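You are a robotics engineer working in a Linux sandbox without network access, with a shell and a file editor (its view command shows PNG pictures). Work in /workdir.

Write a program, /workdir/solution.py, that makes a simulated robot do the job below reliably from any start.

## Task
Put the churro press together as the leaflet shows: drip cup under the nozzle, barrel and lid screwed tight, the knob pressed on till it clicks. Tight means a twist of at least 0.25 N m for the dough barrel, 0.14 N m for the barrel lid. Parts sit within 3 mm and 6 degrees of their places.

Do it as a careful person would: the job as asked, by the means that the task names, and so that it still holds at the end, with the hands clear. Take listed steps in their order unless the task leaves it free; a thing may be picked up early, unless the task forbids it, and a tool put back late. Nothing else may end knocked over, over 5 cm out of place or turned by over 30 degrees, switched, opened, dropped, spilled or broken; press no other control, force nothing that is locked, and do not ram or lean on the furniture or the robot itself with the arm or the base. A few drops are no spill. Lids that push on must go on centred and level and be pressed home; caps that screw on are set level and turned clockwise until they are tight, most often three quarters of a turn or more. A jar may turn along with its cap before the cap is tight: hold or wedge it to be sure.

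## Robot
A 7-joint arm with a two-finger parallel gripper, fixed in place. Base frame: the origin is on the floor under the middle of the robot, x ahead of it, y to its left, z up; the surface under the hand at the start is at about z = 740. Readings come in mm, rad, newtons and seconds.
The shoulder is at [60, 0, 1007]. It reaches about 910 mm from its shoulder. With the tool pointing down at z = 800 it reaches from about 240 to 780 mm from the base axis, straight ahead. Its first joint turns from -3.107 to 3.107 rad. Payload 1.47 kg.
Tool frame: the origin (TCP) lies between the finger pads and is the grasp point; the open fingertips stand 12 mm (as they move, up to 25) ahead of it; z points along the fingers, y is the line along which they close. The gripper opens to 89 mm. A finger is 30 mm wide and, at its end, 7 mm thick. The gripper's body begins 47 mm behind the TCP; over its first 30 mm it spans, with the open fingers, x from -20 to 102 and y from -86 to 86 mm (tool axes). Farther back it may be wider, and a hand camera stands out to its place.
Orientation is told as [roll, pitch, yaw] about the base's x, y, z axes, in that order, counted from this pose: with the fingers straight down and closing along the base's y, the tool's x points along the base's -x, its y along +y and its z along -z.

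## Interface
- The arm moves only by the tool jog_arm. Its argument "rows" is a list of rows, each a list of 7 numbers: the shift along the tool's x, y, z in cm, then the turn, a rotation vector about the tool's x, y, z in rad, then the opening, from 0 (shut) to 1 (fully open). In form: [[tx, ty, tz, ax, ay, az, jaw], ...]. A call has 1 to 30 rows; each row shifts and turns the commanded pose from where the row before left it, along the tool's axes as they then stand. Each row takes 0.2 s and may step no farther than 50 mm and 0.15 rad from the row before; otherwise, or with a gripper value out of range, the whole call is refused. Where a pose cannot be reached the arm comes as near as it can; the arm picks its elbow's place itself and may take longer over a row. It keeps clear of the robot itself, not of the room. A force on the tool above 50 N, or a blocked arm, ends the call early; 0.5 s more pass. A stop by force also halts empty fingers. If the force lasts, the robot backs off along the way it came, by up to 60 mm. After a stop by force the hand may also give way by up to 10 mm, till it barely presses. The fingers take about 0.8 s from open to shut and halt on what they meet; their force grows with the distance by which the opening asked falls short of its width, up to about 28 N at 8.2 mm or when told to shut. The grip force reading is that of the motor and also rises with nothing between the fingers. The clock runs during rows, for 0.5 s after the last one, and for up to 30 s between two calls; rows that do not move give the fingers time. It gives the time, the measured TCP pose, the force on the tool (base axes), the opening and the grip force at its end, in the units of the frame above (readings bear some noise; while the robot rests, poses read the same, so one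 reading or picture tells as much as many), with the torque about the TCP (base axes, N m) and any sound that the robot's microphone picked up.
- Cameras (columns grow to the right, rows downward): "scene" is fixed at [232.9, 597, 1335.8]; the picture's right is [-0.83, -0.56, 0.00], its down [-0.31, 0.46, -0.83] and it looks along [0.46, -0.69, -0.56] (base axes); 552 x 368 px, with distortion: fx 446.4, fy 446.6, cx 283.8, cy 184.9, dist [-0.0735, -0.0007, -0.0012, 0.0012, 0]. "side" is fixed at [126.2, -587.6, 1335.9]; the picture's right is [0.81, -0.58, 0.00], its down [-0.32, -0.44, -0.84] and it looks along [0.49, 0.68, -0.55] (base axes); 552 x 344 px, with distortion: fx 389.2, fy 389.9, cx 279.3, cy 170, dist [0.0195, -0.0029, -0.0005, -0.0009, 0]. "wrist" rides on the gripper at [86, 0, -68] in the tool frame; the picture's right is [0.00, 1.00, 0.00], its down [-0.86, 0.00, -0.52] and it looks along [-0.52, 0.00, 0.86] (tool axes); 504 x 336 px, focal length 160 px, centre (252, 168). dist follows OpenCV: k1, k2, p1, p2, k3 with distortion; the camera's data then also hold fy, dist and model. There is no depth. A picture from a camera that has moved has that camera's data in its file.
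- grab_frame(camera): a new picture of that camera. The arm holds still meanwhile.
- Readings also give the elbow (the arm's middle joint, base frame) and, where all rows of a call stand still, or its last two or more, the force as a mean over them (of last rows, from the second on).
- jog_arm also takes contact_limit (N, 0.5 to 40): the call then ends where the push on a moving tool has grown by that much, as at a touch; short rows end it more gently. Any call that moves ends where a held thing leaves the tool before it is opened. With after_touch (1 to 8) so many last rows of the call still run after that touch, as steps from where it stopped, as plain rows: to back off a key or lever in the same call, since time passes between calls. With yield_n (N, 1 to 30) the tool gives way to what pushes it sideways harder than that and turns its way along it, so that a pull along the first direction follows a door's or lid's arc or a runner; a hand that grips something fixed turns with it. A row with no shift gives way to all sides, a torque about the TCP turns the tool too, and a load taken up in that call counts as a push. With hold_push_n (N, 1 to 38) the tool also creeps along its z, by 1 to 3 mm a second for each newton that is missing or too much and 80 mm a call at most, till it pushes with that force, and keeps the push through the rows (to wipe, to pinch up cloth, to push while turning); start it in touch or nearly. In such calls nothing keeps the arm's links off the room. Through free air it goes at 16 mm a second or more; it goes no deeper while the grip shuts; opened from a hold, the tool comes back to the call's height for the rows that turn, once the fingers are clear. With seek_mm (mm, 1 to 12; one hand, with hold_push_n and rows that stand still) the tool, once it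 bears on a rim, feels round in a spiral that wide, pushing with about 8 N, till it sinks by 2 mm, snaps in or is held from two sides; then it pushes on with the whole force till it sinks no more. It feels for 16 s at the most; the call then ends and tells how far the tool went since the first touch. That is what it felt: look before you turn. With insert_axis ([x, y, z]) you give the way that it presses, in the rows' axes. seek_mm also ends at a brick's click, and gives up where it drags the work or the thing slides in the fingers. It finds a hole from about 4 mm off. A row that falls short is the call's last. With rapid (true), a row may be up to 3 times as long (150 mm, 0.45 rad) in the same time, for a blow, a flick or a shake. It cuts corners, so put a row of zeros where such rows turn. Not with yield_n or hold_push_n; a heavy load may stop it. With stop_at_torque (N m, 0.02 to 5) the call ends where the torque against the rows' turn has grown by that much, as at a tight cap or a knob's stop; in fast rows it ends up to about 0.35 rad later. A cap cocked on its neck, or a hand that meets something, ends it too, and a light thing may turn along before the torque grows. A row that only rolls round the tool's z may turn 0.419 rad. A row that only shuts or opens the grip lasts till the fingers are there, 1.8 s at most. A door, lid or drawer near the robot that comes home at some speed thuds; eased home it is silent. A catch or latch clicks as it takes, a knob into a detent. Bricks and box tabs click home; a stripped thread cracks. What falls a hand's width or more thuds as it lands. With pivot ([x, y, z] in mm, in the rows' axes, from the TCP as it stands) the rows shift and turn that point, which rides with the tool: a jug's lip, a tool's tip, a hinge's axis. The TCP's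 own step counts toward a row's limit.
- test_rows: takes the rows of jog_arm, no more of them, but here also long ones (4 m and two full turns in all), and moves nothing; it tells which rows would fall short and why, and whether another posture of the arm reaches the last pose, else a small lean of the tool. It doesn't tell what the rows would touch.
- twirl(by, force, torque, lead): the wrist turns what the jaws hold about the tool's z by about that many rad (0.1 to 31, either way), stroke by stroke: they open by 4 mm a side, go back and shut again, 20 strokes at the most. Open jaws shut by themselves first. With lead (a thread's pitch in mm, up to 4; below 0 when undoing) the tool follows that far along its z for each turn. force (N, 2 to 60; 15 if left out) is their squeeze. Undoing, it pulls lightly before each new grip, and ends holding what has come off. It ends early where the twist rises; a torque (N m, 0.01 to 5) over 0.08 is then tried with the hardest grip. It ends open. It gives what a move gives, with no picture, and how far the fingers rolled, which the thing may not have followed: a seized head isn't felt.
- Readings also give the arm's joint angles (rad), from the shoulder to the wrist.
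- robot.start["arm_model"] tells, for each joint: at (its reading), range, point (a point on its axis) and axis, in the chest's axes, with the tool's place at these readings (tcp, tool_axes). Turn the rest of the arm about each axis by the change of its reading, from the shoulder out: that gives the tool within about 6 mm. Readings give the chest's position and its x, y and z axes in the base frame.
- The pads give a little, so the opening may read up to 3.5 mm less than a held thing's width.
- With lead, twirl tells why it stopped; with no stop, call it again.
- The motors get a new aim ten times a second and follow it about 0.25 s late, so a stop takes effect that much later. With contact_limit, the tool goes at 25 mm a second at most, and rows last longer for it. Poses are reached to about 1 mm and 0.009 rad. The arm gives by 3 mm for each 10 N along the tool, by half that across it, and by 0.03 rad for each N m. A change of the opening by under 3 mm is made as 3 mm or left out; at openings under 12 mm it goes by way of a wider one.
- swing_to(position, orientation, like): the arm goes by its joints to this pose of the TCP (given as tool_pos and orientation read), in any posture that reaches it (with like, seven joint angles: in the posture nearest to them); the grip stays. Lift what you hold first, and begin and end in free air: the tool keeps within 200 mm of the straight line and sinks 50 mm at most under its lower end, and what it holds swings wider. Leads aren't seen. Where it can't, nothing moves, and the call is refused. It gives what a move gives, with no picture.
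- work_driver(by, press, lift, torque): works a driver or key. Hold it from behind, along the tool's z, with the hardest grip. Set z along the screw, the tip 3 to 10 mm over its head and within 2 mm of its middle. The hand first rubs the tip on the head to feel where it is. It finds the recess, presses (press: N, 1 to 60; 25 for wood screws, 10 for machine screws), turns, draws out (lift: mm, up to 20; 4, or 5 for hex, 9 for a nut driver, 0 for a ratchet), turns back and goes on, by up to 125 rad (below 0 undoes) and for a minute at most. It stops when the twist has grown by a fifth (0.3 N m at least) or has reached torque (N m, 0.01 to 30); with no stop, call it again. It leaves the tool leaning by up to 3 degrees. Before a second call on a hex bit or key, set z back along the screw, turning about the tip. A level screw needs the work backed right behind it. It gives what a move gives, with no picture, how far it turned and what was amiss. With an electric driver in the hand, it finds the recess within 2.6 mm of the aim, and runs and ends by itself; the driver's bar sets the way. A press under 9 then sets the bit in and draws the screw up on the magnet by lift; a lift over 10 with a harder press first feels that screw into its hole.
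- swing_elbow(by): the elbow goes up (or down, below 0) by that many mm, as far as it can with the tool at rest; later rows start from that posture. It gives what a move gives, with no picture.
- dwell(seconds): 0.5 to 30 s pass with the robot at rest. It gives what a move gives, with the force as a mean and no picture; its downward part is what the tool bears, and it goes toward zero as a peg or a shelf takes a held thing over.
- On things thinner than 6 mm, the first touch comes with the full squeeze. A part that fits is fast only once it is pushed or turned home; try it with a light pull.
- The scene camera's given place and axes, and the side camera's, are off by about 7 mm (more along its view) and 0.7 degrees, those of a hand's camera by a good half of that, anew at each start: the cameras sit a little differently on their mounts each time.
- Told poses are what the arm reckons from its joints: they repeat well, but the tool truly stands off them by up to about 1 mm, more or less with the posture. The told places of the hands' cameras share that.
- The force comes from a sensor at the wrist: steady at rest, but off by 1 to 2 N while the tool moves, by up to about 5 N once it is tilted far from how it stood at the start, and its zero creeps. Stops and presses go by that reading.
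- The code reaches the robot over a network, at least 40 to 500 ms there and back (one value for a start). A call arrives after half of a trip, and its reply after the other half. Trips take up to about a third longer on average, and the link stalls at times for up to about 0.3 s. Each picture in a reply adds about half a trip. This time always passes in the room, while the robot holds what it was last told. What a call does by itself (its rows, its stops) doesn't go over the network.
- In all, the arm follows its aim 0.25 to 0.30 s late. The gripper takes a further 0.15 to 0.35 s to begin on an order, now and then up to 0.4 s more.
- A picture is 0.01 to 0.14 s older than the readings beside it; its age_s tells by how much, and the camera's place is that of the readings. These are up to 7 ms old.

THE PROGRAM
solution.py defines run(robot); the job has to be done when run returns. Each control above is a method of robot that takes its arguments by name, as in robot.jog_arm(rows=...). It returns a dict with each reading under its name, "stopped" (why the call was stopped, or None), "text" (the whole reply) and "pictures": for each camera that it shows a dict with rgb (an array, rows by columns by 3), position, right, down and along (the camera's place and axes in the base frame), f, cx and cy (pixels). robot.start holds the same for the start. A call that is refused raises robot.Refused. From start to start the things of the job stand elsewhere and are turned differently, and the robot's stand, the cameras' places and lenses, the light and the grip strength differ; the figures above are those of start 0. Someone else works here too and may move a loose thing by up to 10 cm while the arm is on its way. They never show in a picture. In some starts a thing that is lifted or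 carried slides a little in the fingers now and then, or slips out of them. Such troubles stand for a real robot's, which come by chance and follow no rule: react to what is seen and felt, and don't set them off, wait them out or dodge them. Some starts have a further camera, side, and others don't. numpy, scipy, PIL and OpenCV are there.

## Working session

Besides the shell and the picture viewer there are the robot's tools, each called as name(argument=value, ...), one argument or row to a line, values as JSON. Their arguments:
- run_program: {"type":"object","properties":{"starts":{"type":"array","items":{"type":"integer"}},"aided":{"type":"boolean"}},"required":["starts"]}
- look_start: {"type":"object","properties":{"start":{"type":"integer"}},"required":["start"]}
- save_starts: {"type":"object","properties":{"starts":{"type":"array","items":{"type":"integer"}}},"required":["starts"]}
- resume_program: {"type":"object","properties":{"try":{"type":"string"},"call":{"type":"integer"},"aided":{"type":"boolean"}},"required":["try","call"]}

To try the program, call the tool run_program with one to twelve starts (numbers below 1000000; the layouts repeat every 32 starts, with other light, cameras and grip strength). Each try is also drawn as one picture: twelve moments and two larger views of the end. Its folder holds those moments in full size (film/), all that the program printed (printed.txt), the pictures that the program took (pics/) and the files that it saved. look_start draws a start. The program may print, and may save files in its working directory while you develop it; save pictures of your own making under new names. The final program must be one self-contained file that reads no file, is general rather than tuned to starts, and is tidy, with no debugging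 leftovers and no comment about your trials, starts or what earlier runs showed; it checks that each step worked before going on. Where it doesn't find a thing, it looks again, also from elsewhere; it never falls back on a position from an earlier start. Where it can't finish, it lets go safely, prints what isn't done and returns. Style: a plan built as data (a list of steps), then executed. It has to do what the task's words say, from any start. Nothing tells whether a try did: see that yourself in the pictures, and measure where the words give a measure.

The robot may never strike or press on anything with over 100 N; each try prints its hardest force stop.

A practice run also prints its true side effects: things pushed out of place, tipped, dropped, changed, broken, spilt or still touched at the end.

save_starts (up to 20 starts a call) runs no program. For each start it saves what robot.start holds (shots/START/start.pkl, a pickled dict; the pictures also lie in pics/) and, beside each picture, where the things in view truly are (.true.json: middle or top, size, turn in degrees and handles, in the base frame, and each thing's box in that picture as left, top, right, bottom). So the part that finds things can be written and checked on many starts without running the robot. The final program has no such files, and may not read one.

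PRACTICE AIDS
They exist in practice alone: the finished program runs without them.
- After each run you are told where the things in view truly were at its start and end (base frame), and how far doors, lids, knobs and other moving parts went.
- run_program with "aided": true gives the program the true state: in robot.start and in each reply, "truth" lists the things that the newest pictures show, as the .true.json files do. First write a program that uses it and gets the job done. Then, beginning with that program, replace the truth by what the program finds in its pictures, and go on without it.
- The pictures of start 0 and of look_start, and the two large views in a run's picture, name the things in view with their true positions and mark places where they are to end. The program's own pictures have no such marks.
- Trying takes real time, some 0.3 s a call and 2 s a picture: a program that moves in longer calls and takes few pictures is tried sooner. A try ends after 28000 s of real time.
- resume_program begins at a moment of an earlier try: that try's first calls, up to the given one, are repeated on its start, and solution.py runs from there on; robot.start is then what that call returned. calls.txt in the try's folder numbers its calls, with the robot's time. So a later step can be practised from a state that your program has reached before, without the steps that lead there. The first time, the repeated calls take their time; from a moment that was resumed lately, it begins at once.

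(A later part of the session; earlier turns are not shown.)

run_program(
  starts=[400,403,405,410,413,417,422,425,428,434],
)

```text
start 400: the program ran to its end; ended at 511 s after 240 calls; force stops 0; side effects: none; picture: runs/054_start400/film.png
truly, at the start (base frame, mm): press stand middle [636.0, -30.0, 787.0], turned -90.0 degrees; drip cup middle [570.0, -225.0, 753.0], turned -90.0 degrees; star nozzle middle [581.0, 253.0, 753.0], turned -88.0 degrees; sealing ring middle [584.0, 166.0, 755.0], turned -88.0 degrees; plunger middle [704.0, 167.0, 827.0], turned -88.0 degrees; cross handle middle [660.0, -270.0, 753.0], turned -90.0 degrees; dough barrel middle [701.0, 252.0, 799.0], turned -88.0 degrees; barrel lid middle [570.0, -312.0, 753.0], turned -90.0 degrees; top knob middle [727.0, -270.0, 756.0], turned -90.0 degrees; grey spares tray middle [645.0, -270.0, 746.0], turned -90.0 degrees
truly, at the end (base frame, mm): press stand middle [635.0, -30.0, 787.0], turned -90.0 degrees; drip cup middle [653.0, -30.0, 763.0], turned -124.0 degrees; star nozzle middle [653.0, -31.0, 809.0], turned -160.0 degrees; sealing ring middle [654.0, -31.0, 821.0], turned 177.0 degrees; plunger middle [653.0, -30.0, 907.0], turned -107.0 degrees; cross handle middle [654.0, -30.0, 973.0], turned -90.0 degrees; dough barrel middle [653.0, -30.0, 879.0], turned -130.0 degrees; barrel lid middle [653.0, -30.0, 933.0], turned -61.0 degrees; top knob middle [653.0, -30.0, 994.0], turned -90.0 degrees; grey parts tray middle [642.0, 210.0, 746.0], turned -88.0 degrees; grey spares tray middle [645.0, -270.0, 746.0], turned -90.0 degrees

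start 403: the program ran to its end; ended at 587 s after 260 calls; force stops 0; side effects: none; picture: runs/054_start403/film.png
truly, at the start (base frame, mm): press stand middle [640.0, -56.0, 787.0], turned -88.0 degrees; drip cup middle [570.0, -225.0, 753.0], turned -90.0 degrees; star nozzle middle [590.0, 248.0, 753.0], turned -89.0 degrees; sealing ring middle [591.0, 161.0, 755.0], turned -89.0 degrees; plunger middle [711.0, 160.0, 827.0], turned -89.0 degrees; cross handle middle [660.0, -270.0, 753.0], turned -90.0 degrees; dough barrel middle [710.0, 245.0, 799.0], turned -89.0 degrees; barrel lid middle [570.0, -312.0, 753.0], turned -90.0 degrees; top knob middle [727.0, -270.0, 756.0], turned -90.0 degrees; grey spares tray middle [645.0, -270.0, 746.0], turned -90.0 degrees; grey parts tray middle [651.0, 204.0, 746.0], turned -89.0 degrees
truly, at the end (base frame, mm): press stand middle [640.0, -56.0, 787.0], turned -88.0 degrees; drip cup middle [658.0, -55.0, 763.0], turned -121.0 degrees; star nozzle middle [658.0, -55.0, 809.0], turned 172.0 degrees; sealing ring middle [658.0, -55.0, 821.0], turned 175.0 degrees; plunger middle [658.0, -55.0, 907.0], turned -109.0 degrees; cross handle middle [658.0, -55.0, 973.0], turned -88.0 degrees; dough barrel middle [658.0, -55.0, 879.0], turned -139.0 degrees; barrel lid middle [658.0, -55.0, 933.0], turned -59.0 degrees; top knob middle [658.0, -55.0, 994.0], turned -96.0 degrees; grey parts tray middle [651.0, 204.0, 746.0], turned -89.0 degrees; grey spares tray middle [645.0, -270.0, 746.0], turned -90.0 degrees

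start 405: the program ran to its end; ended at 638 s after 250 calls; force stops 0; side effects: none; picture: runs/054_start405/film.png
truly, at the start (base frame, mm): press stand middle [715.0, 61.0, 787.0], turned 96.0 degrees; drip cup middle [570.0, -125.0, 753.0], turned -90.0 degrees; star nozzle middle [583.0, 360.0, 753.0], turned -90.0 degrees; sealing ring middle [583.0, 273.0, 755.0], turned -90.0 degrees; plunger middle [703.0, 270.0, 827.0], turned -90.0 degrees; cross handle middle [660.0, -170.0, 753.0], turned -90.0 degrees; dough barrel middle [703.0, 355.0, 799.0], turned -90.0 degrees; barrel lid middle [570.0, -212.0, 753.0], turned -90.0 degrees; top knob middle [727.0, -170.0, 756.0], turned -90.0 degrees
truly, at the end (base frame, mm): press stand middle [682.0, 57.0, 787.0], turned 96.0 degrees; drip cup middle [664.0, 56.0, 763.0], turned -30.0 degrees; star nozzle middle [664.0, 55.0, 809.0], turned -152.0 degrees; sealing ring middle [665.0, 57.0, 821.0], turned -175.0 degrees; plunger middle [665.0, 56.0, 907.0], turned -108.0 degrees; cross handle middle [666.0, 56.0, 973.0], turned -85.0 degrees; dough barrel middle [664.0, 56.0, 879.0], turned -146.0 degrees; barrel lid middle [664.0, 56.0, 933.0], turned -82.0 degrees; top knob middle [665.0, 56.0, 994.0], turned -81.0 degrees; grey spares tray middle [645.0, -170.0, 746.0], turned -90.0 degrees

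start 410: the program ran to its end; ended at 532 s after 242 calls; force stops 0; side effects: none; picture: runs/054_start410/film.png
truly, at the start (base frame, mm): press stand middle [675.0, 102.0, 787.0], turned 17.0 degrees; drip cup middle [570.0, -125.0, 753.0], turned -90.0 degrees; star nozzle middle [572.0, 352.0, 753.0], turned -88.0 degrees; sealing ring middle [575.0, 265.0, 755.0], turned -88.0 degrees; plunger middle [695.0, 266.0, 827.0], turned -88.0 degrees; cross handle middle [660.0, -170.0, 753.0], turned -90.0 degrees; dough barrel middle [692.0, 351.0, 799.0], turned -88.0 degrees; barrel lid middle [570.0, -212.0, 753.0], turned -90.0 degrees; top knob middle [727.0, -170.0, 756.0], turned -90.0 degrees; grey parts tray middle [634.0, 309.0, 746.0], turned -88.0 degrees
truly, at the end (base frame, mm): press stand middle [675.0, 102.0, 787.0], turned 17.0 degrees; drip cup middle [670.0, 119.0, 763.0], turned 0.0 degrees; star nozzle middle [670.0, 119.0, 809.0], turned -170.0 degrees; sealing ring middle [670.0, 120.0, 821.0], turned -172.0 degrees; plunger middle [671.0, 119.0, 907.0], turned -99.0 degrees; cross handle middle [670.0, 119.0, 973.0], turned 15.0 degrees; dough barrel middle [670.0, 119.0, 879.0], turned -71.0 degrees; barrel lid middle [670.0, 119.0, 933.0], turned -77.0 degrees; top knob middle [671.0, 119.0, 994.0], turned -75.0 degrees; grey spares tray middle [645.0, -170.0, 746.0], turned -90.0 degrees

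start 413: the program ran to its end; ended at 621 s after 287 calls; force stops 0; side effects: none; picture: runs/054_start413/film.png
truly, at the start (base frame, mm): press stand middle [700.0, -103.0, 787.0], turned -74.0 degrees; drip cup middle [570.0, -275.0, 753.0], turned -90.0 degrees; star nozzle middle [582.0, 204.0, 753.0], turned -87.0 degrees; sealing ring middle [586.0, 117.0, 755.0], turned -87.0 degrees; plunger middle [706.0, 120.0, 827.0], turned -87.0 degrees; cross handle middle [660.0, -320.0, 753.0], turned -90.0 degrees; dough barrel middle [702.0, 205.0, 799.0], turned -87.0 degrees; barrel lid middle [570.0, -362.0, 753.0], turned -90.0 degrees; top knob middle [727.0, -320.0, 756.0], turned -90.0 degrees; grey parts tray middle [644.0, 162.0, 746.0], turned -87.0 degrees
truly, at the end (base frame, mm): press stand middle [688.0, -101.0, 787.0], turned -73.0 degrees; drip cup middle [705.0, -95.0, 763.0], turned -106.0 degrees; star nozzle middle [706.0, -96.0, 809.0], turned -163.0 degrees; sealing ring middle [705.0, -95.0, 821.0], turned 171.0 degrees; plunger middle [706.0, -95.0, 907.0], turned -110.0 degrees; cross handle middle [706.0, -96.0, 973.0], turned -73.0 degrees; dough barrel middle [705.0, -96.0, 879.0], turned -141.0 degrees; barrel lid middle [705.0, -96.0, 933.0], turned -60.0 degrees; top knob middle [706.0, -95.0, 994.0], turned -96.0 degrees; grey parts tray middle [644.0, 162.0, 746.0], turned -87.0 degrees
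While trying to put the plunger into the barrel: the plunger slid in the fingers

start 417: the program ran to its end; ended at 592 s after 298 calls; force stops 0; side effects: none; picture: runs/054_start417/film.png
truly, at the start (base frame, mm): press stand middle [635.0, -30.0, 787.0], turned -90.0 degrees; drip cup middle [570.0, -225.0, 753.0], turned -90.0 degrees; star nozzle middle [585.0, 255.0, 753.0], turned -90.0 degrees; sealing ring middle [585.0, 168.0, 755.0], turned -90.0 degrees; plunger middle [705.0, 165.0, 827.0], turned -90.0 degrees; cross handle middle [660.0, -270.0, 753.0], turned -90.0 degrees; dough barrel middle [705.0, 250.0, 799.0], turned -90.0 degrees; barrel lid middle [570.0, -312.0, 753.0], turned -90.0 degrees; top knob middle [727.0, -270.0, 756.0], turned -90.0 degrees; grey spares tray middle [645.0, -270.0, 746.0], turned -90.0 degrees
truly, at the end (base frame, mm): press stand middle [635.0, -30.0, 787.0], turned -90.0 degrees; drip cup middle [652.0, -31.0, 763.0], turned -124.0 degrees; star nozzle middle [653.0, -30.0, 809.0], turned -173.0 degrees; sealing ring middle [653.0, -30.0, 821.0], turned 170.0 degrees; plunger middle [653.0, -30.0, 907.0], turned -107.0 degrees; cross handle middle [653.0, -30.0, 973.0], turned -90.0 degrees; dough barrel middle [653.0, -30.0, 879.0], turned -140.0 degrees; barrel lid middle [653.0, -30.0, 933.0], turned -136.0 degrees; top knob middle [653.0, -30.0, 994.0], turned -103.0 degrees; grey parts tray middle [645.0, 210.0, 746.0], turned -90.0 degrees; grey spares tray middle [645.0, -270.0, 746.0], turned -90.0 degrees
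While trying to screw the barrel lid tight: the arm was stopped: stopped in row 4: the held thing left the tool; the commanded pose is now the measured one
While trying to screw the barrel lid tight: the arm was stopped: stopped in row 4: the held thing left the tool; the commanded pose is now the measured one

start 422: the program ran to its end; ended at 474 s after 232 calls; force stops 0; side effects: none; picture: runs/054_start422/film.png
truly, at the start (base frame, mm): press stand middle [678.0, -54.0, 787.0], turned 14.0 degrees; drip cup middle [572.0, -221.0, 753.0], turned -91.0 degrees; star nozzle middle [588.0, 255.0, 753.0], turned -91.0 degrees; sealing ring middle [587.0, 168.0, 755.0], turned -91.0 degrees; plunger middle [707.0, 164.0, 827.0], turned -91.0 degrees; cross handle middle [661.0, -267.0, 753.0], turned -91.0 degrees; dough barrel middle [708.0, 249.0, 799.0], turned -91.0 degrees; barrel lid middle [571.0, -308.0, 753.0], turned -91.0 degrees; top knob middle [728.0, -268.0, 756.0], turned -91.0 degrees; grey spares tray middle [646.0, -267.0, 746.0], turned -91.0 degrees
truly, at the end (base frame, mm): press stand middle [678.0, -54.0, 787.0], turned 13.0 degrees; drip cup middle [674.0, -37.0, 763.0], turned -114.0 degrees; star nozzle middle [673.0, -38.0, 809.0], turned -147.0 degrees; sealing ring middle [674.0, -37.0, 821.0], turned 177.0 degrees; plunger middle [674.0, -37.0, 907.0], turned -109.0 degrees; cross handle middle [674.0, -37.0, 973.0], turned 13.0 degrees; dough barrel middle [673.0, -37.0, 879.0], turned -137.0 degrees; barrel lid middle [673.0, -37.0, 933.0], turned -62.0 degrees; top knob middle [674.0, -37.0, 994.0], turned -83.0 degrees; grey parts tray middle [648.0, 210.0, 746.0], turned -91.0 degrees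; grey spares tray middle [646.0, -267.0, 746.0], turned -91.0 degrees

start 425: the program ran to its end; ended at 599 s after 253 calls; force stops 0; side effects: none; picture: runs/054_start425/film.png
truly, at the start (base frame, mm): press stand middle [711.0, -115.0, 787.0], turned 102.0 degrees; drip cup middle [570.0, -325.0, 753.0], turned -90.0 degrees; star nozzle middle [570.0, 151.0, 753.0], turned -87.0 degrees; sealing ring middle [575.0, 64.0, 755.0], turned -87.0 degrees; plunger middle [695.0, 68.0, 827.0], turned -87.0 degrees; cross handle middle [660.0, -370.0, 753.0], turned -90.0 degrees; dough barrel middle [690.0, 153.0, 799.0], turned -87.0 degrees; barrel lid middle [570.0, -412.0, 753.0], turned -90.0 degrees; top knob middle [727.0, -370.0, 756.0], turned -90.0 degrees; grey parts tray middle [632.0, 109.0, 746.0], turned -87.0 degrees
truly, at the end (base frame, mm): press stand middle [684.0, -111.0, 787.0], turned 102.0 degrees; drip cup middle [667.0, -115.0, 763.0], turned -41.0 degrees; star nozzle middle [668.0, -115.0, 809.0], turned -172.0 degrees; sealing ring middle [667.0, -116.0, 821.0], turned 169.0 degrees; plunger middle [668.0, -115.0, 907.0], turned -103.0 degrees; cross handle middle [668.0, -115.0, 973.0], turned -77.0 degrees; dough barrel middle [667.0, -115.0, 879.0], turned -143.0 degrees; barrel lid middle [667.0, -115.0, 933.0], turned -65.0 degrees; top knob middle [668.0, -115.0, 994.0], turned -92.0 degrees; grey parts tray middle [632.0, 109.0, 746.0], turned -87.0 degrees

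start 428: the program ran to its end; ended at 576 s after 257 calls; force stops 0; side effects: none; picture: runs/054_start428/film.png
truly, at the start (base frame, mm): press stand middle [636.0, -30.0, 787.0], turned -90.0 degrees; drip cup middle [570.0, -225.0, 753.0], turned -90.0 degrees; star nozzle middle [590.0, 256.0, 753.0], turned -92.0 degrees; sealing ring middle [586.0, 169.0, 755.0], turned -92.0 degrees; plunger middle [706.0, 161.0, 827.0], turned -92.0 degrees; cross handle middle [660.0, -270.0, 753.0], turned -90.0 degrees; dough barrel middle [709.0, 246.0, 799.0], turned -92.0 degrees; barrel lid middle [570.0, -312.0, 753.0], turned -90.0 degrees; top knob middle [727.0, -270.0, 756.0], turned -90.0 degrees
truly, at the end (base frame, mm): press stand middle [636.0, -30.0, 787.0], turned -90.0 degrees; drip cup middle [653.0, -29.0, 763.0], turned -32.0 degrees; star nozzle middle [654.0, -29.0, 809.0], turned 180.0 degrees; sealing ring middle [652.0, -30.0, 821.0], turned 177.0 degrees; plunger middle [653.0, -30.0, 907.0], turned -109.0 degrees; cross handle middle [653.0, -30.0, 973.0], turned -90.0 degrees; dough barrel middle [653.0, -30.0, 879.0], turned -135.0 degrees; barrel lid middle [653.0, -30.0, 933.0], turned -43.0 degrees; top knob middle [653.0, -30.0, 994.0], turned -94.0 degrees; grey parts tray middle [648.0, 208.0, 746.0], turned -92.0 degrees; grey spares tray middle [645.0, -270.0, 746.0], turned -90.0 degrees

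start 434: the program ran to its end; ended at 559 s after 258 calls; force stops 0; side effects: none; picture: runs/054_start434/film.png
truly, at the start (base frame, mm): press stand middle [680.0, 80.0, 787.0], turned 66.0 degrees; drip cup middle [570.0, -125.0, 753.0], turned -90.0 degrees; star nozzle middle [575.0, 355.0, 753.0], turned -89.0 degrees; sealing ring middle [575.0, 268.0, 755.0], turned -89.0 degrees; plunger middle [695.0, 266.0, 827.0], turned -89.0 degrees; cross handle middle [660.0, -170.0, 753.0], turned -90.0 degrees; dough barrel middle [695.0, 351.0, 799.0], turned -89.0 degrees; barrel lid middle [570.0, -212.0, 753.0], turned -90.0 degrees; top knob middle [727.0, -170.0, 756.0], turned -90.0 degrees
truly, at the end (base frame, mm): press stand middle [680.0, 80.0, 787.0], turned 66.0 degrees; drip cup middle [664.0, 87.0, 763.0], turned -106.0 degrees; star nozzle middle [663.0, 87.0, 809.0], turned -154.0 degrees; sealing ring middle [664.0, 88.0, 821.0], turned 179.0 degrees; plunger middle [664.0, 88.0, 907.0], turned -103.0 degrees; cross handle middle [664.0, 88.0, 973.0], turned 64.0 degrees; dough barrel middle [664.0, 87.0, 879.0], turned -144.0 degrees; barrel lid middle [664.0, 87.0, 933.0], turned -20.0 degrees; top knob middle [664.0, 88.0, 994.0], turned -79.0 degrees; grey spares tray middle [645.0, -170.0, 746.0], turned -90.0 degrees
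```

```bash
cd /workdir; ls runs/054_start417; head -5 runs/054_start417/calls.txt | cut -c1-300; grep -h "twirl" runs/054_start417/calls.txt | cut -c1-420; echo; grep -ih "heard\|click\|snap\|thud\|left the tool" runs/054_start417/calls.txt | cut -c1-300
```

```text
calls.txt
film
film.png
pics
printed.txt
solution.py
1 4.0 s swing_to
2 5.9 s jog_arm
3 6.0 s grab_frame
4 7.8 s jog_arm
5 7.9 s grab_frame
122 248.6 s twirl
235 500.6 s twirl
```

View /workdir/runs/054_start417/film.png

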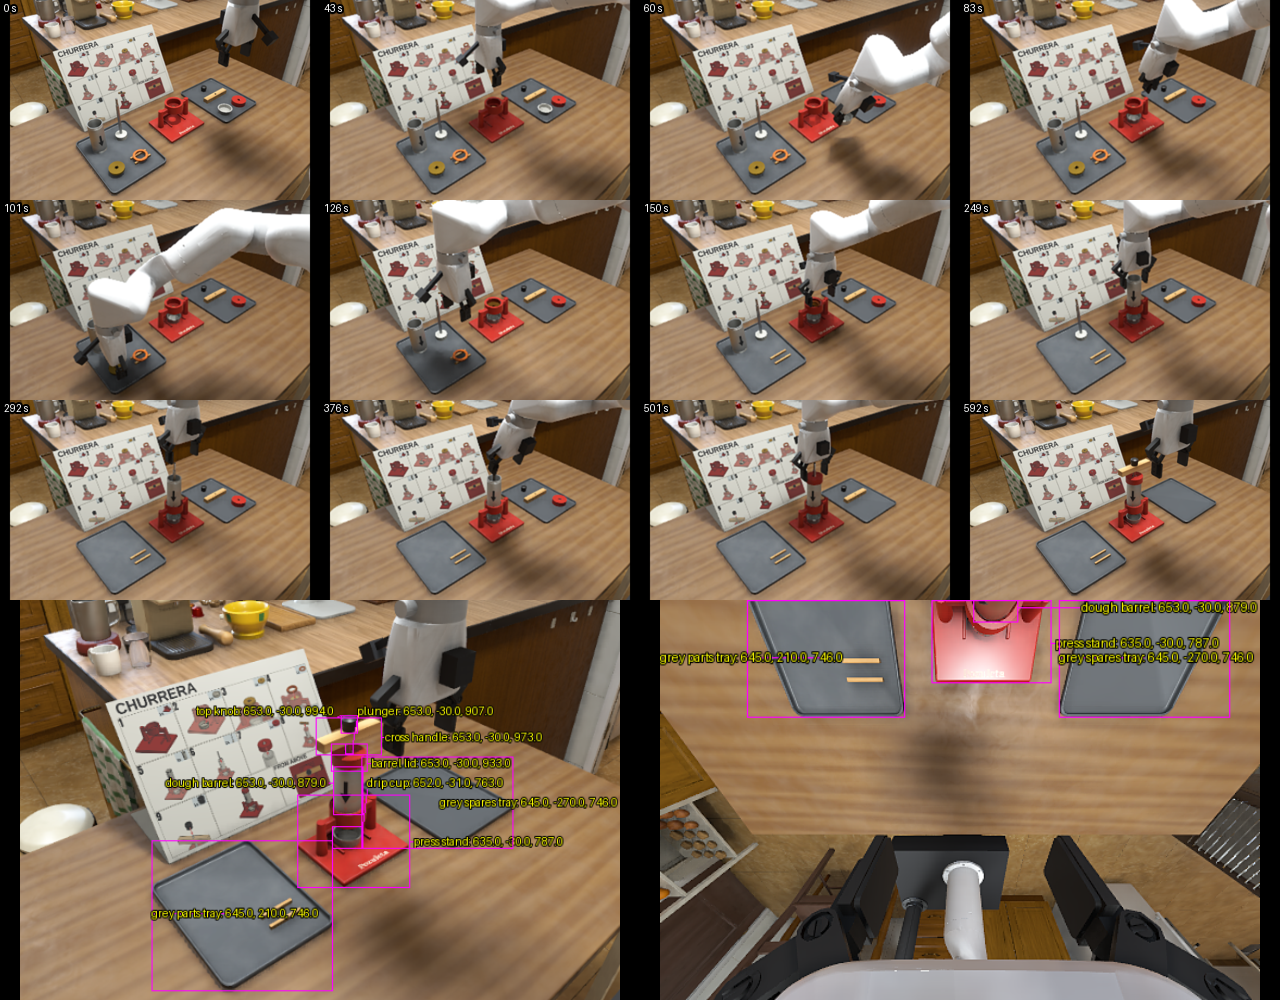

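```bash
cd /workdir; grep -h " twir" runs/053_start*/log.txt | sed 's/\[[-0-9., ]*\] \[[-0-9., ]*\] F\[[-0-9., ]*\]//' | cut -c1-330; echo; grep -h "heard" runs/053_start*/log.txt | sed 's/\[[-0-9., ]*\] \[[-0-9., ]*\]//' | cut -c1-200; echo; for d in runs/054_*; do echo "$d $(grep -c twirl $d/calls.txt) $(cat $d/printed.txt | wc -l) $(grep -c 'Not done' $d/printed.txt)"; done
```

```text
#134 twir0 {'by': 16, 'force': 25, 'torque': 0.35, 'lead': 3.0} t320.8  o73.6 g0.1 the twist at the wrist rose to the torque asked for ['fingers rolled: 12.793', 'strokes: 7']
#187 twir0 {'by': 16, 'force': 25, 'torque': 0.2, 'lead': 3.0} t469.1  o72.0 g0.2 the twist at the wrist rose to the torque asked for ['fingers rolled: 11.537', 'strokes: 6']
#126 twir0 {'by': 16, 'force': 25, 'torque': 0.35, 'lead': 3.0} t299.3  o72.9 g0.1 the twist at the wrist rose to the torque asked for ['fingers rolled: 12.671', 'strokes: 7']
#180 twir0 {'by': 16, 'force': 25, 'torque': 0.2, 'lead': 3.0} t455.8  o72.5 g0.0 the twist at the wrist rose to the torque asked for ['fingers rolled: 12.444', 'strokes: 7']
#149 twir0 {'by': 16, 'force': 25, 'torque': 0.35, 'lead': 3.0} t322.3  o73.3 g0.0 the twist at the wrist rose to the torque asked for ['fingers rolled: 12.881', 'strokes: 7']
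#203 twir0 {'by': 16, 'force': 25, 'torque': 0.2, 'lead': 3.0} t468.1  o72.5 g0.1 the twist at the wrist rose to the torque asked for ['fingers rolled: 12.427', 'strokes: 7']
#124 twir0 {'by': 16, 'force': 25, 'torque': 0.35, 'lead': 3.0} t270.6  o72.8 g0.0 the twist at the wrist rose to the torque asked for ['fingers rolled: 12.671', 'strokes: 7']
#180 twir0 {'by': 16, 'force': 25, 'torque': 0.2, 'lead': 3.0} t414.7  o72.0 g0.0 the twist at the wrist rose to the torque asked for ['fingers rolled: 12.444', 'strokes: 7']
#119 twir0 {'by': 16, 'force': 25, 'torque': 0.35, 'lead': 3.0} t288.3  o73.3 g0.0 the twist at the wrist rose to the torque asked for ['fingers rolled: 12.758', 'strokes: 7']
#175 twir0 {'by': 16, 'force': 25, 'torque': 0.2, 'lead': 3.0} t434.1  o71.4 g0.1 the twist at the wrist rose to the torque asked for ['fingers rolled: 11.484', 'strokes: 6']
#120 twir0 {'by': 16, 'force': 25, 'torque': 0.35, 'lead': 3.0} t269.0  o73.1 g0.1 the twist at the wrist rose to the torque asked for ['fingers rolled: 12.427', 'strokes: 7']
#176 twir0 {'by': 16, 'force': 25, 'torque': 0.2, 'lead': 3.0} t406.7  o72.0 g0.0 the twist at the wrist rose to the torque asked for ['fingers rolled: 12.392', 'strokes: 6']
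#138 twir0 {'by': 16, 'force': 25, 'torque': 0.35, 'lead': 3.0} t280.8  o73.1 g0.0 the twist at the wrist rose to the torque asked for ['fingers rolled: 12.444', 'strokes: 7']
#193 twir0 {'by': 16, 'force': 25, 'torque': 0.2, 'lead': 3.0} t425.1  o71.9 g0.1 the twist at the wrist rose to the torque asked for ['fingers rolled: 12.444', 'strokes: 7']
#140 twir0 {'by': 16, 'force': 25, 'torque': 0.35, 'lead': 3.0} t345.5  o73.3 g0.0 the twist at the wrist rose to the torque asked for ['fingers rolled: 12.601', 'strokes: 7']
#198 twir0 {'by': 16, 'force': 25, 'torque': 0.2, 'lead': 3.0} t533.9  o71.9 g0.0 the twist at the wrist rose to the torque asked for ['fingers rolled: 12.444', 'strokes: 7']

#251 jog_4  t582.5  F[-8.48, 0.82, 34.39] o0.0 g22.3  ['heard: snap']
#242 jog_4  t561.3  F[-8.73, 0.95, 33.16] o0.0 g22.1  ['heard: snap']
#262 jog_4  t564.4  F[-5.36, 0.09, 26.98] o0.0 g21.6  ['heard: snap']
#242 jog_4  t508.5  F[-5.88, 0.1, 28.0] o0.0 g22.9  ['heard: snap']
#237 jog_4  t544.4  F[-5.0, 0.72, 26.12] o0.0 g21.8  ['heard: snap']
#234 jog_4  t497.6  F[-5.06, 0.49, 28.13] o0.0 g21.9  ['heard: snap']
#254 jog_4  t514.9  F[-3.71, 0.64, 21.07] o0.0 g22.2  ['heard: snap']
#287 jog_4  t722.0  F[-9.86, 0.0, 35.18] o0.0 g21.4  ['heard: snap']

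runs/054_start400 2 0 0
runs/054_start403 2 0 0
runs/054_start405 2 0 0
runs/054_start410 2 0 0
runs/054_start413 2 1 0
runs/054_start417 2 2 0
runs/054_start422 2 0 0
runs/054_start425 2 0 0
runs/054_start428 2 0 0
runs/054_start434 2 0 0
```

run_program(
  starts=[512,514,517,519,520,522,523,529,532,536,539,540],
)

```text
start 512: the program ran to its end; ended at 885 s after 380 calls; force stops 0; side effects: none; picture: runs/055_start512/film.png
truly, at the start (base frame, mm): press stand middle [635.0, -30.0, 787.0], turned -90.0 degrees; drip cup middle [570.0, -225.0, 753.0], turned -90.0 degrees; star nozzle middle [585.0, 255.0, 753.0], turned -90.0 degrees; sealing ring middle [585.0, 168.0, 755.0], turned -90.0 degrees; plunger middle [705.0, 165.0, 827.0], turned -90.0 degrees; cross handle middle [660.0, -270.0, 753.0], turned -90.0 degrees; dough barrel middle [705.0, 250.0, 799.0], turned -90.0 degrees; barrel lid middle [570.0, -312.0, 753.0], turned -90.0 degrees; top knob middle [727.0, -270.0, 756.0], turned -90.0 degrees; grey parts tray middle [645.0, 210.0, 746.0], turned -90.0 degrees
truly, at the end (base frame, mm): press stand middle [635.0, -30.0, 787.0], turned -90.0 degrees; drip cup middle [653.0, -31.0, 763.0], turned -125.0 degrees; star nozzle middle [653.0, -31.0, 809.0], turned -155.0 degrees; sealing ring middle [653.0, -31.0, 821.0], turned 177.0 degrees; plunger middle [653.0, -30.0, 907.0], turned -110.0 degrees; cross handle middle [653.0, -30.0, 973.0], turned -90.0 degrees; dough barrel middle [653.0, -30.0, 879.0], turned -136.0 degrees; barrel lid middle [653.0, -30.0, 933.0], turned -114.0 degrees; top knob middle [653.0, -30.0, 994.0], turned -85.0 degrees; grey parts tray middle [645.0, 210.0, 746.0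], turned -90.0 degrees; grey spares tray middle [657.0, -258.0, 746.0], turned -92.0 degrees
While trying to screw the barrel lid tight: the fingers did not close on the barrel lid
While trying to put the cross handle on the rod: the cross handle does not go in

start 514: the program ran to its end; ended at 375 s after 179 calls; force stops 0; side effects: none; picture: runs/055_start514/film.png
truly, at the start (base frame, mm): press stand middle [679.0, -74.0, 787.0], turned -95.0 degrees; drip cup middle [572.0, -281.0, 753.0], turned -91.0 degrees; star nozzle middle [585.0, 205.0, 753.0], turned -90.0 degrees; sealing ring middle [585.0, 118.0, 755.0], turned -90.0 degrees; plunger middle [705.0, 115.0, 827.0], turned -90.0 degrees; cross handle middle [662.0, -328.0, 753.0], turned -91.0 degrees; dough barrel middle [705.0, 200.0, 799.0], turned -90.0 degrees; barrel lid middle [571.0, -368.0, 753.0], turned -91.0 degrees; top knob middle [729.0, -329.0, 756.0], turned -91.0 degrees; grey parts tray middle [645.0, 160.0, 746.0], turned -90.0 degrees
truly, at the end (base frame, mm): press stand middle [679.0, -74.0, 787.0], turned -95.0 degrees; drip cup middle [696.0, -76.0, 763.0], turned -39.0 degrees; star nozzle middle [696.0, -76.0, 809.0], turned 177.0 degrees; sealing ring middle [696.0, -77.0, 821.0], turned 175.0 degrees; plunger middle [794.0, 200.0, 755.0], turned -35.0 degrees; cross handle middle [662.0, -328.0, 753.0], turned -91.0 degrees; dough barrel middle [696.0, -76.0, 879.0], turned -131.0 degrees; barrel lid middle [571.0, -368.0, 753.0], turned -91.0 degrees; top knob middle [729.0, -329.0, 756.0], turned -91.0 degrees; grey parts tray middle [645.0, 160.0, 746.0], turned -90.0 degrees
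While trying to put the plunger into the barrel: the arm was stopped: stopped in row 4: the held thing left the tool; the commanded pose is now the measured one
While trying to put the plunger into the barrel: there is no room to take the plunger
While trying to put the plunger into the barrel: there is no room to take the plunger
While trying to put the plunger into the barrel: there is no room to take the plunger
While trying to put the plunger into the barrel: there is no room to take the plunger
While trying to put the plunger into the barrel: there is no room to take the plunger
Not done: put the plunger into the barrel; screw the barrel lid tight; put the cross handle on the rod; press the top knob on till it clicks

start 517: the program ran to its end; ended at 692 s after 308 calls; force stops 0; side effects: none; picture: runs/055_start517/film.png
truly, at the start (base frame, mm): press stand middle [636.0, 70.0, 787.0], turned -90.0 degrees; drip cup middle [570.0, -125.0, 753.0], turned -90.0 degrees; star nozzle middle [565.0, 349.0, 753.0], turned -84.0 degrees; sealing ring middle [574.0, 262.0, 755.0], turned -84.0 degrees; plunger middle [694.0, 272.0, 827.0], turned -84.0 degrees; cross handle middle [660.0, -170.0, 753.0], turned -90.0 degrees; dough barrel middle [685.0, 356.0, 799.0], turned -84.0 degrees; barrel lid middle [570.0, -212.0, 753.0], turned -90.0 degrees; top knob middle [727.0, -170.0, 756.0], turned -90.0 degrees; grey spares tray middle [645.0, -170.0, 746.0], turned -90.0 degrees
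truly, at the end (base frame, mm): press stand middle [635.0, 70.0, 787.0], turned -90.0 degrees; drip cup middle [652.0, 70.0, 763.0], turned -104.0 degrees; star nozzle middle [653.0, 70.0, 809.0], turned -145.0 degrees; sealing ring middle [653.0, 70.0, 821.0], turned -174.0 degrees; plunger middle [653.0, 70.0, 907.0], turned -98.0 degrees; cross handle middle [654.0, 70.0, 973.0], turned 90.0 degrees; dough barrel middle [653.0, 70.0, 879.0], turned -152.0 degrees; barrel lid middle [653.0, 70.0, 933.0], turned -69.0 degrees; top knob middle [653.0, 70.0, 994.0], turned -75.0 degrees; grey spares tray middle [645.0, -170.0, 746.0], turned -90.0 degrees
While trying to lay the sealing ring on the nozzle: the arm was stopped: stopped in row 2: the held thing left the tool; the commanded pose is now the measured one
While trying to screw the barrel lid tight: the fingers met something over the barrel lid

start 519: the program ran to its end; ended at 633 s after 254 calls; force stops 0; side effects: none; picture: runs/055_start519/film.png
truly, at the start (base frame, mm): press stand middle [695.0, 84.0, 787.0], turned -162.0 degrees; drip cup middle [570.0, -125.0, 753.0], turned -90.0 degrees; star nozzle middle [578.0, 357.0, 753.0], turned -89.0 degrees; sealing ring middle [579.0, 270.0, 755.0], turned -89.0 degrees; plunger middle [699.0, 268.0, 827.0], turned -89.0 degrees; cross handle middle [660.0, -170.0, 753.0], turned -90.0 degrees; dough barrel middle [698.0, 353.0, 799.0], turned -89.0 degrees; barrel lid middle [570.0, -212.0, 753.0], turned -90.0 degrees; top knob middle [727.0, -170.0, 756.0], turned -90.0 degrees; grey parts tray middle [639.0, 312.0, 746.0], turned -89.0 degrees; grey spares tray middle [645.0, -170.0, 746.0], turned -90.0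 degrees
truly, at the end (base frame, mm): press stand middle [695.0, 83.0, 787.0], turned -162.0 degrees; drip cup middle [701.0, 66.0, 763.0], turned 54.0 degrees; star nozzle middle [701.0, 66.0, 809.0], turned -176.0 degrees; sealing ring middle [701.0, 66.0, 821.0], turned -176.0 degrees; plunger middle [700.0, 67.0, 907.0], turned -106.0 degrees; cross handle middle [700.0, 66.0, 973.0], turned 18.0 degrees; dough barrel middle [700.0, 67.0, 879.0], turned -138.0 degrees; barrel lid middle [700.0, 67.0, 933.0], turned -77.0 degrees; top knob middle [700.0, 67.0, 994.0], turned -81.0 degrees; grey spares tray middle [645.0, -170.0, 746.0], turned -90.0 degrees

start 520: the program ran to its end; ended at 626 s after 255 calls; force stops 0; side effects: none; picture: runs/055_start520/film.png
truly, at the start (base frame, mm): press stand middle [635.0, -80.0, 787.0], turned -90.0 degrees; drip cup middle [570.0, -275.0, 753.0], turned -90.0 degrees; star nozzle middle [585.0, 205.0, 753.0], turned -90.0 degrees; sealing ring middle [585.0, 118.0, 755.0], turned -90.0 degrees; plunger middle [705.0, 115.0, 827.0], turned -90.0 degrees; cross handle middle [660.0, -320.0, 753.0], turned -90.0 degrees; dough barrel middle [705.0, 200.0, 799.0], turned -90.0 degrees; barrel lid middle [570.0, -362.0, 753.0], turned -90.0 degrees; top knob middle [727.0, -320.0, 756.0], turned -90.0 degrees
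truly, at the end (base frame, mm): press stand middle [635.0, -80.0, 787.0], turned -90.0 degrees; drip cup middle [653.0, -81.0, 763.0], turned -60.0 degrees; star nozzle middle [654.0, -81.0, 809.0], turned 172.0 degrees; sealing ring middle [653.0, -79.0, 821.0], turned 177.0 degrees; plunger middle [653.0, -81.0, 907.0], turned -109.0 degrees; cross handle middle [653.0, -80.0, 973.0], turned -91.0 degrees; dough barrel middle [653.0, -80.0, 879.0], turned -138.0 degrees; barrel lid middle [653.0, -80.0, 933.0], turned -59.0 degrees; top knob middle [653.0, -81.0, 994.0], turned -95.0 degrees; grey parts tray middle [645.0, 160.0, 746.0], turned -90.0 degrees

start 522: the program ran to its end; ended at 559 s after 240 calls; force stops 0; side effects: none; picture: runs/055_start522/film.png
truly, at the start (base frame, mm): press stand middle [635.0, -30.0, 787.0], turned -90.0 degrees; drip cup middle [570.0, -225.0, 753.0], turned -90.0 degrees; star nozzle middle [579.0, 248.0, 753.0], turned -84.0 degrees; sealing ring middle [587.0, 162.0, 755.0], turned -84.0 degrees; plunger middle [707.0, 171.0, 827.0], turned -84.0 degrees; cross handle middle [660.0, -270.0, 753.0], turned -90.0 degrees; dough barrel middle [698.0, 255.0, 799.0], turned -84.0 degrees; barrel lid middle [570.0, -312.0, 753.0], turned -90.0 degrees; top knob middle [727.0, -270.0, 756.0], turned -90.0 degrees; grey parts tray middle [643.0, 210.0, 746.0], turned -84.0 degrees
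truly, at the end (base frame, mm): press stand middle [636.0, -30.0, 787.0], turned -90.0 degrees; drip cup middle [653.0, -31.0, 763.0], turned -95.0 degrees; star nozzle middle [653.0, -30.0, 809.0], turned 180.0 degrees; sealing ring middle [653.0, -30.0, 821.0], turned 177.0 degrees; plunger middle [653.0, -30.0, 907.0], turned -103.0 degrees; cross handle middle [653.0, -30.0, 973.0], turned -90.0 degrees; dough barrel middle [653.0, -30.0, 879.0], turned -128.0 degrees; barrel lid middle [653.0, -30.0, 933.0], turned -53.0 degrees; top knob middle [653.0, -30.0, 994.0], turned -94.0 degrees; grey parts tray middle [643.0, 210.0, 746.0], turned -84.0 degrees; grey spares tray middle [645.0, -270.0, 746.0], turned -90.0 degrees

start 523: the program ran to its end; ended at 670 s after 272 calls; force stops 0; side effects: none; picture: runs/055_start523/film.png
truly, at the start (base frame, mm): press stand middle [684.0, -47.0, 787.0], turned -123.0 degrees; drip cup middle [570.0, -225.0, 753.0], turned -90.0 degrees; star nozzle middle [585.0, 255.0, 753.0], turned -90.0 degrees; sealing ring middle [585.0, 168.0, 755.0], turned -90.0 degrees; plunger middle [705.0, 165.0, 827.0], turned -90.0 degrees; cross handle middle [660.0, -270.0, 753.0], turned -90.0 degrees; dough barrel middle [705.0, 250.0, 799.0], turned -90.0 degrees; barrel lid middle [570.0, -312.0, 753.0], turned -90.0 degrees; top knob middle [727.0, -270.0, 756.0], turned -90.0 degrees
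truly, at the end (base frame, mm): press stand middle [684.0, -47.0, 787.0], turned -122.0 degrees; drip cup middle [699.0, -57.0, 763.0], turned -71.0 degrees; star nozzle middle [698.0, -56.0, 809.0], turned -85.0 degrees; sealing ring middle [700.0, -56.0, 821.0], turned 175.0 degrees; plunger middle [699.0, -56.0, 907.0], turned -111.0 degrees; cross handle middle [699.0, -56.0, 973.0], turned 56.0 degrees; dough barrel middle [699.0, -56.0, 879.0], turned -138.0 degrees; barrel lid middle [699.0, -56.0, 933.0], turned -57.0 degrees; top knob middle [699.0, -56.0, 994.0], turned -95.0 degrees; grey parts tray middle [645.0, 210.0, 746.0], turned -90.0 degrees; grey spares tray middle [645.0, -270.0, 746.0], turned -90.0 degrees

start 529: the program ran to its end; ended at 558 s after 253 calls; force stops 0; side effects: none; picture: runs/055_start529/film.png
truly, at the start (base frame, mm): press stand middle [675.0, 16.0, 787.0], turned -19.0 degrees; drip cup middle [570.0, -175.0, 753.0], turned -90.0 degrees; star nozzle middle [585.0, 305.0, 753.0], turned -90.0 degrees; sealing ring middle [585.0, 218.0, 755.0], turned -90.0 degrees; plunger middle [705.0, 215.0, 827.0], turned -90.0 degrees; cross handle middle [660.0, -220.0, 753.0], turned -90.0 degrees; dough barrel middle [705.0, 300.0, 799.0], turned -90.0 degrees; barrel lid middle [570.0, -262.0, 753.0], turned -90.0 degrees; top knob middle [727.0, -220.0, 756.0], turned -90.0 degrees; grey spares tray middle [645.0, -220.0, 746.0], turned -90.0 degrees
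truly, at the end (base frame, mm): press stand middle [676.0, 16.0, 787.0], turned -19.0 degrees; drip cup middle [682.0, 32.0, 763.0], turned -49.0 degrees; star nozzle middle [682.0, 34.0, 809.0], turned -175.0 degrees; sealing ring middle [681.0, 33.0, 821.0], turned -177.0 degrees; plunger middle [681.0, 33.0, 907.0], turned -105.0 degrees; cross handle middle [681.0, 33.0, 973.0], turned -21.0 degrees; dough barrel middle [681.0, 33.0, 879.0], turned -75.0 degrees; barrel lid middle [681.0, 33.0, 933.0], turned -57.0 degrees; top knob middle [681.0, 33.0, 994.0], turned -80.0 degrees; grey spares tray middle [645.0, -220.0, 746.0], turned -90.0 degrees; grey parts tray middle [645.0, 260.0, 746.0], turned -90.0 degrees

start 532: the program ran to its end; ended at 541 s after 248 calls; force stops 0; side effects: none; picture: runs/055_start532/film.png
truly, at the start (base frame, mm): press stand middle [683.0, 75.0, 787.0], turned -72.0 degrees; drip cup middle [573.0, -133.0, 753.0], turned -91.0 degrees; star nozzle middle [585.0, 348.0, 753.0], turned -89.0 degrees; sealing ring middle [587.0, 261.0, 755.0], turned -89.0 degrees; plunger middle [707.0, 261.0, 827.0], turned -89.0 degrees; cross handle middle [662.0, -179.0, 753.0], turned -91.0 degrees; dough barrel middle [705.0, 346.0, 799.0], turned -89.0 degrees; barrel lid middle [572.0, -220.0, 753.0], turned -91.0 degrees; top knob middle [729.0, -180.0, 756.0], turned -91.0 degrees; grey parts tray middle [646.0, 305.0, 746.0], turned -89.0 degrees
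truly, at the end (base frame, mm): press stand middle [684.0, 75.0, 787.0], turned -72.0 degrees; drip cup middle [700.0, 81.0, 763.0], turned -88.0 degrees; star nozzle middle [700.0, 81.0, 809.0], turned -149.0 degrees; sealing ring middle [701.0, 81.0, 821.0], turned -173.0 degrees; plunger middle [700.0, 81.0, 907.0], turned -103.0 degrees; cross handle middle [700.0, 81.0, 973.0], turned -72.0 degrees; dough barrel middle [700.0, 81.0, 879.0], turned -138.0 degrees; barrel lid middle [700.0, 81.0, 933.0], turned -76.0 degrees; top knob middle [700.0, 81.0, 994.0], turned -79.0 degrees; grey spares tray middle [647.0, -179.0, 746.0], turned -91.0 degrees

start 536: the program ran to its end; ended at 561 s after 246 calls; force stops 0; side effects: none; picture: runs/055_start536/film.png
truly, at the start (base frame, mm): press stand middle [638.0, -53.0, 787.0], turned -91.0 degrees; drip cup middle [570.0, -225.0, 753.0], turned -90.0 degrees; star nozzle middle [588.0, 260.0, 753.0], turned -91.0 degrees; sealing ring middle [586.0, 173.0, 755.0], turned -91.0 degrees; plunger middle [706.0, 168.0, 827.0], turned -91.0 degrees; cross handle middle [660.0, -270.0, 753.0], turned -90.0 degrees; dough barrel middle [708.0, 252.0, 799.0], turned -91.0 degrees; barrel lid middle [570.0, -312.0, 753.0], turned -90.0 degrees; top knob middle [727.0, -270.0, 756.0], turned -90.0 degrees; grey parts tray middle [647.0, 214.0, 746.0], turned -91.0 degrees
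truly, at the end (base frame, mm): press stand middle [638.0, -53.0, 787.0], turned -91.0 degrees; drip cup middle [655.0, -53.0, 763.0], turned -125.0 degrees; star nozzle middle [656.0, -54.0, 809.0], turned -179.0 degrees; sealing ring middle [655.0, -53.0, 821.0], turned 173.0 degrees; plunger middle [655.0, -53.0, 907.0], turned -109.0 degrees; cross handle middle [654.0, -53.0, 973.0], turned -89.0 degrees; dough barrel middle [655.0, -53.0, 879.0], turned -138.0 degrees; barrel lid middle [655.0, -53.0, 933.0], turned -45.0 degrees; top knob middle [655.0, -53.0, 994.0], turned -96.0 degrees; grey parts tray middle [647.0, 214.0, 746.0], turned -91.0 degrees; grey spares tray middle [645.0, -270.0, 746.0], turned -90.0 degrees

start 539: the program ran to its end; ended at 563 s after 242 calls; force stops 0; side effects: none; picture: runs/055_start539/film.png
truly, at the start (base frame, mm): press stand middle [665.0, -35.0, 787.0], turned -95.0 degrees; drip cup middle [570.0, -225.0, 753.0], turned -90.0 degrees; star nozzle middle [585.0, 255.0, 753.0], turned -90.0 degrees; sealing ring middle [585.0, 168.0, 755.0], turned -90.0 degrees; plunger middle [705.0, 165.0, 827.0], turned -90.0 degrees; cross handle middle [660.0, -270.0, 753.0], turned -90.0 degrees; dough barrel middle [705.0, 250.0, 799.0], turned -90.0 degrees; barrel lid middle [570.0, -312.0, 753.0], turned -90.0 degrees; top knob middle [727.0, -270.0, 756.0], turned -90.0 degrees; grey parts tray middle [645.0, 210.0, 746.0], turned -90.0 degrees
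truly, at the end (base frame, mm): press stand middle [665.0, -35.0, 787.0], turned -95.0 degrees; drip cup middle [682.0, -36.0, 763.0], turned -43.0 degrees; star nozzle middle [682.0, -37.0, 809.0], turned -152.0 degrees; sealing ring middle [683.0, -37.0, 821.0], turned 176.0 degrees; plunger middle [682.0, -37.0, 907.0], turned -107.0 degrees; cross handle middle [682.0, -37.0, 973.0], turned 85.0 degrees; dough barrel middle [682.0, -37.0, 879.0], turned -137.0 degrees; barrel lid middle [682.0, -37.0, 933.0], turned -47.0 degrees; top knob middle [682.0, -37.0, 994.0], turned -87.0 degrees; grey parts tray middle [645.0, 210.0, 746.0], turned -90.0 degrees; grey spares tray middle [645.0, -270.0, 746.0], turned -90.0 degrees

start 540: the program ran to its end; ended at 662 s after 286 calls; force stops 0; side effects: none; picture: runs/055_start540/film.png
truly, at the start (base frame, mm): press stand middle [636.0, 70.0, 787.0], turned -90.0 degrees; drip cup middle [571.0, -131.0, 753.0], turned -91.0 degrees; star nozzle middle [594.0, 359.0, 753.0], turned -93.0 degrees; sealing ring middle [589.0, 273.0, 755.0], turned -93.0 degrees; plunger middle [708.0, 262.0, 827.0], turned -93.0 degrees; cross handle middle [660.0, -178.0, 753.0], turned -91.0 degrees; dough barrel middle [713.0, 347.0, 799.0], turned -93.0 degrees; barrel lid middle [569.0, -218.0, 753.0], turned -91.0 degrees; top knob middle [727.0, -179.0, 756.0], turned -91.0 degrees; grey parts tray middle [651.0, 311.0, 746.0], turned -93.0 degrees
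truly, at the end (base frame, mm): press stand middle [636.0, 70.0, 787.0], turned -90.0 degrees; drip cup middle [653.0, 70.0, 763.0], turned -145.0 degrees; star nozzle middle [654.0, 69.0, 809.0], turned -160.0 degrees; sealing ring middle [654.0, 70.0, 821.0], turned -173.0 degrees; plunger middle [653.0, 70.0, 907.0], turned -107.0 degrees; cross handle middle [654.0, 70.0, 973.0], turned 90.0 degrees; dough barrel middle [653.0, 70.0, 879.0], turned -77.0 degrees; barrel lid middle [653.0, 70.0, 933.0], turned -77.0 degrees; top knob middle [653.0, 70.0, 994.0], turned -81.0 degrees; grey spares tray middle [645.0, -177.0, 746.0], turned -91.0 degrees
While trying to put the star nozzle into the collar: the arm was stopped: stopped in row 4: the held thing left the tool; the commanded pose is now the measured one
```

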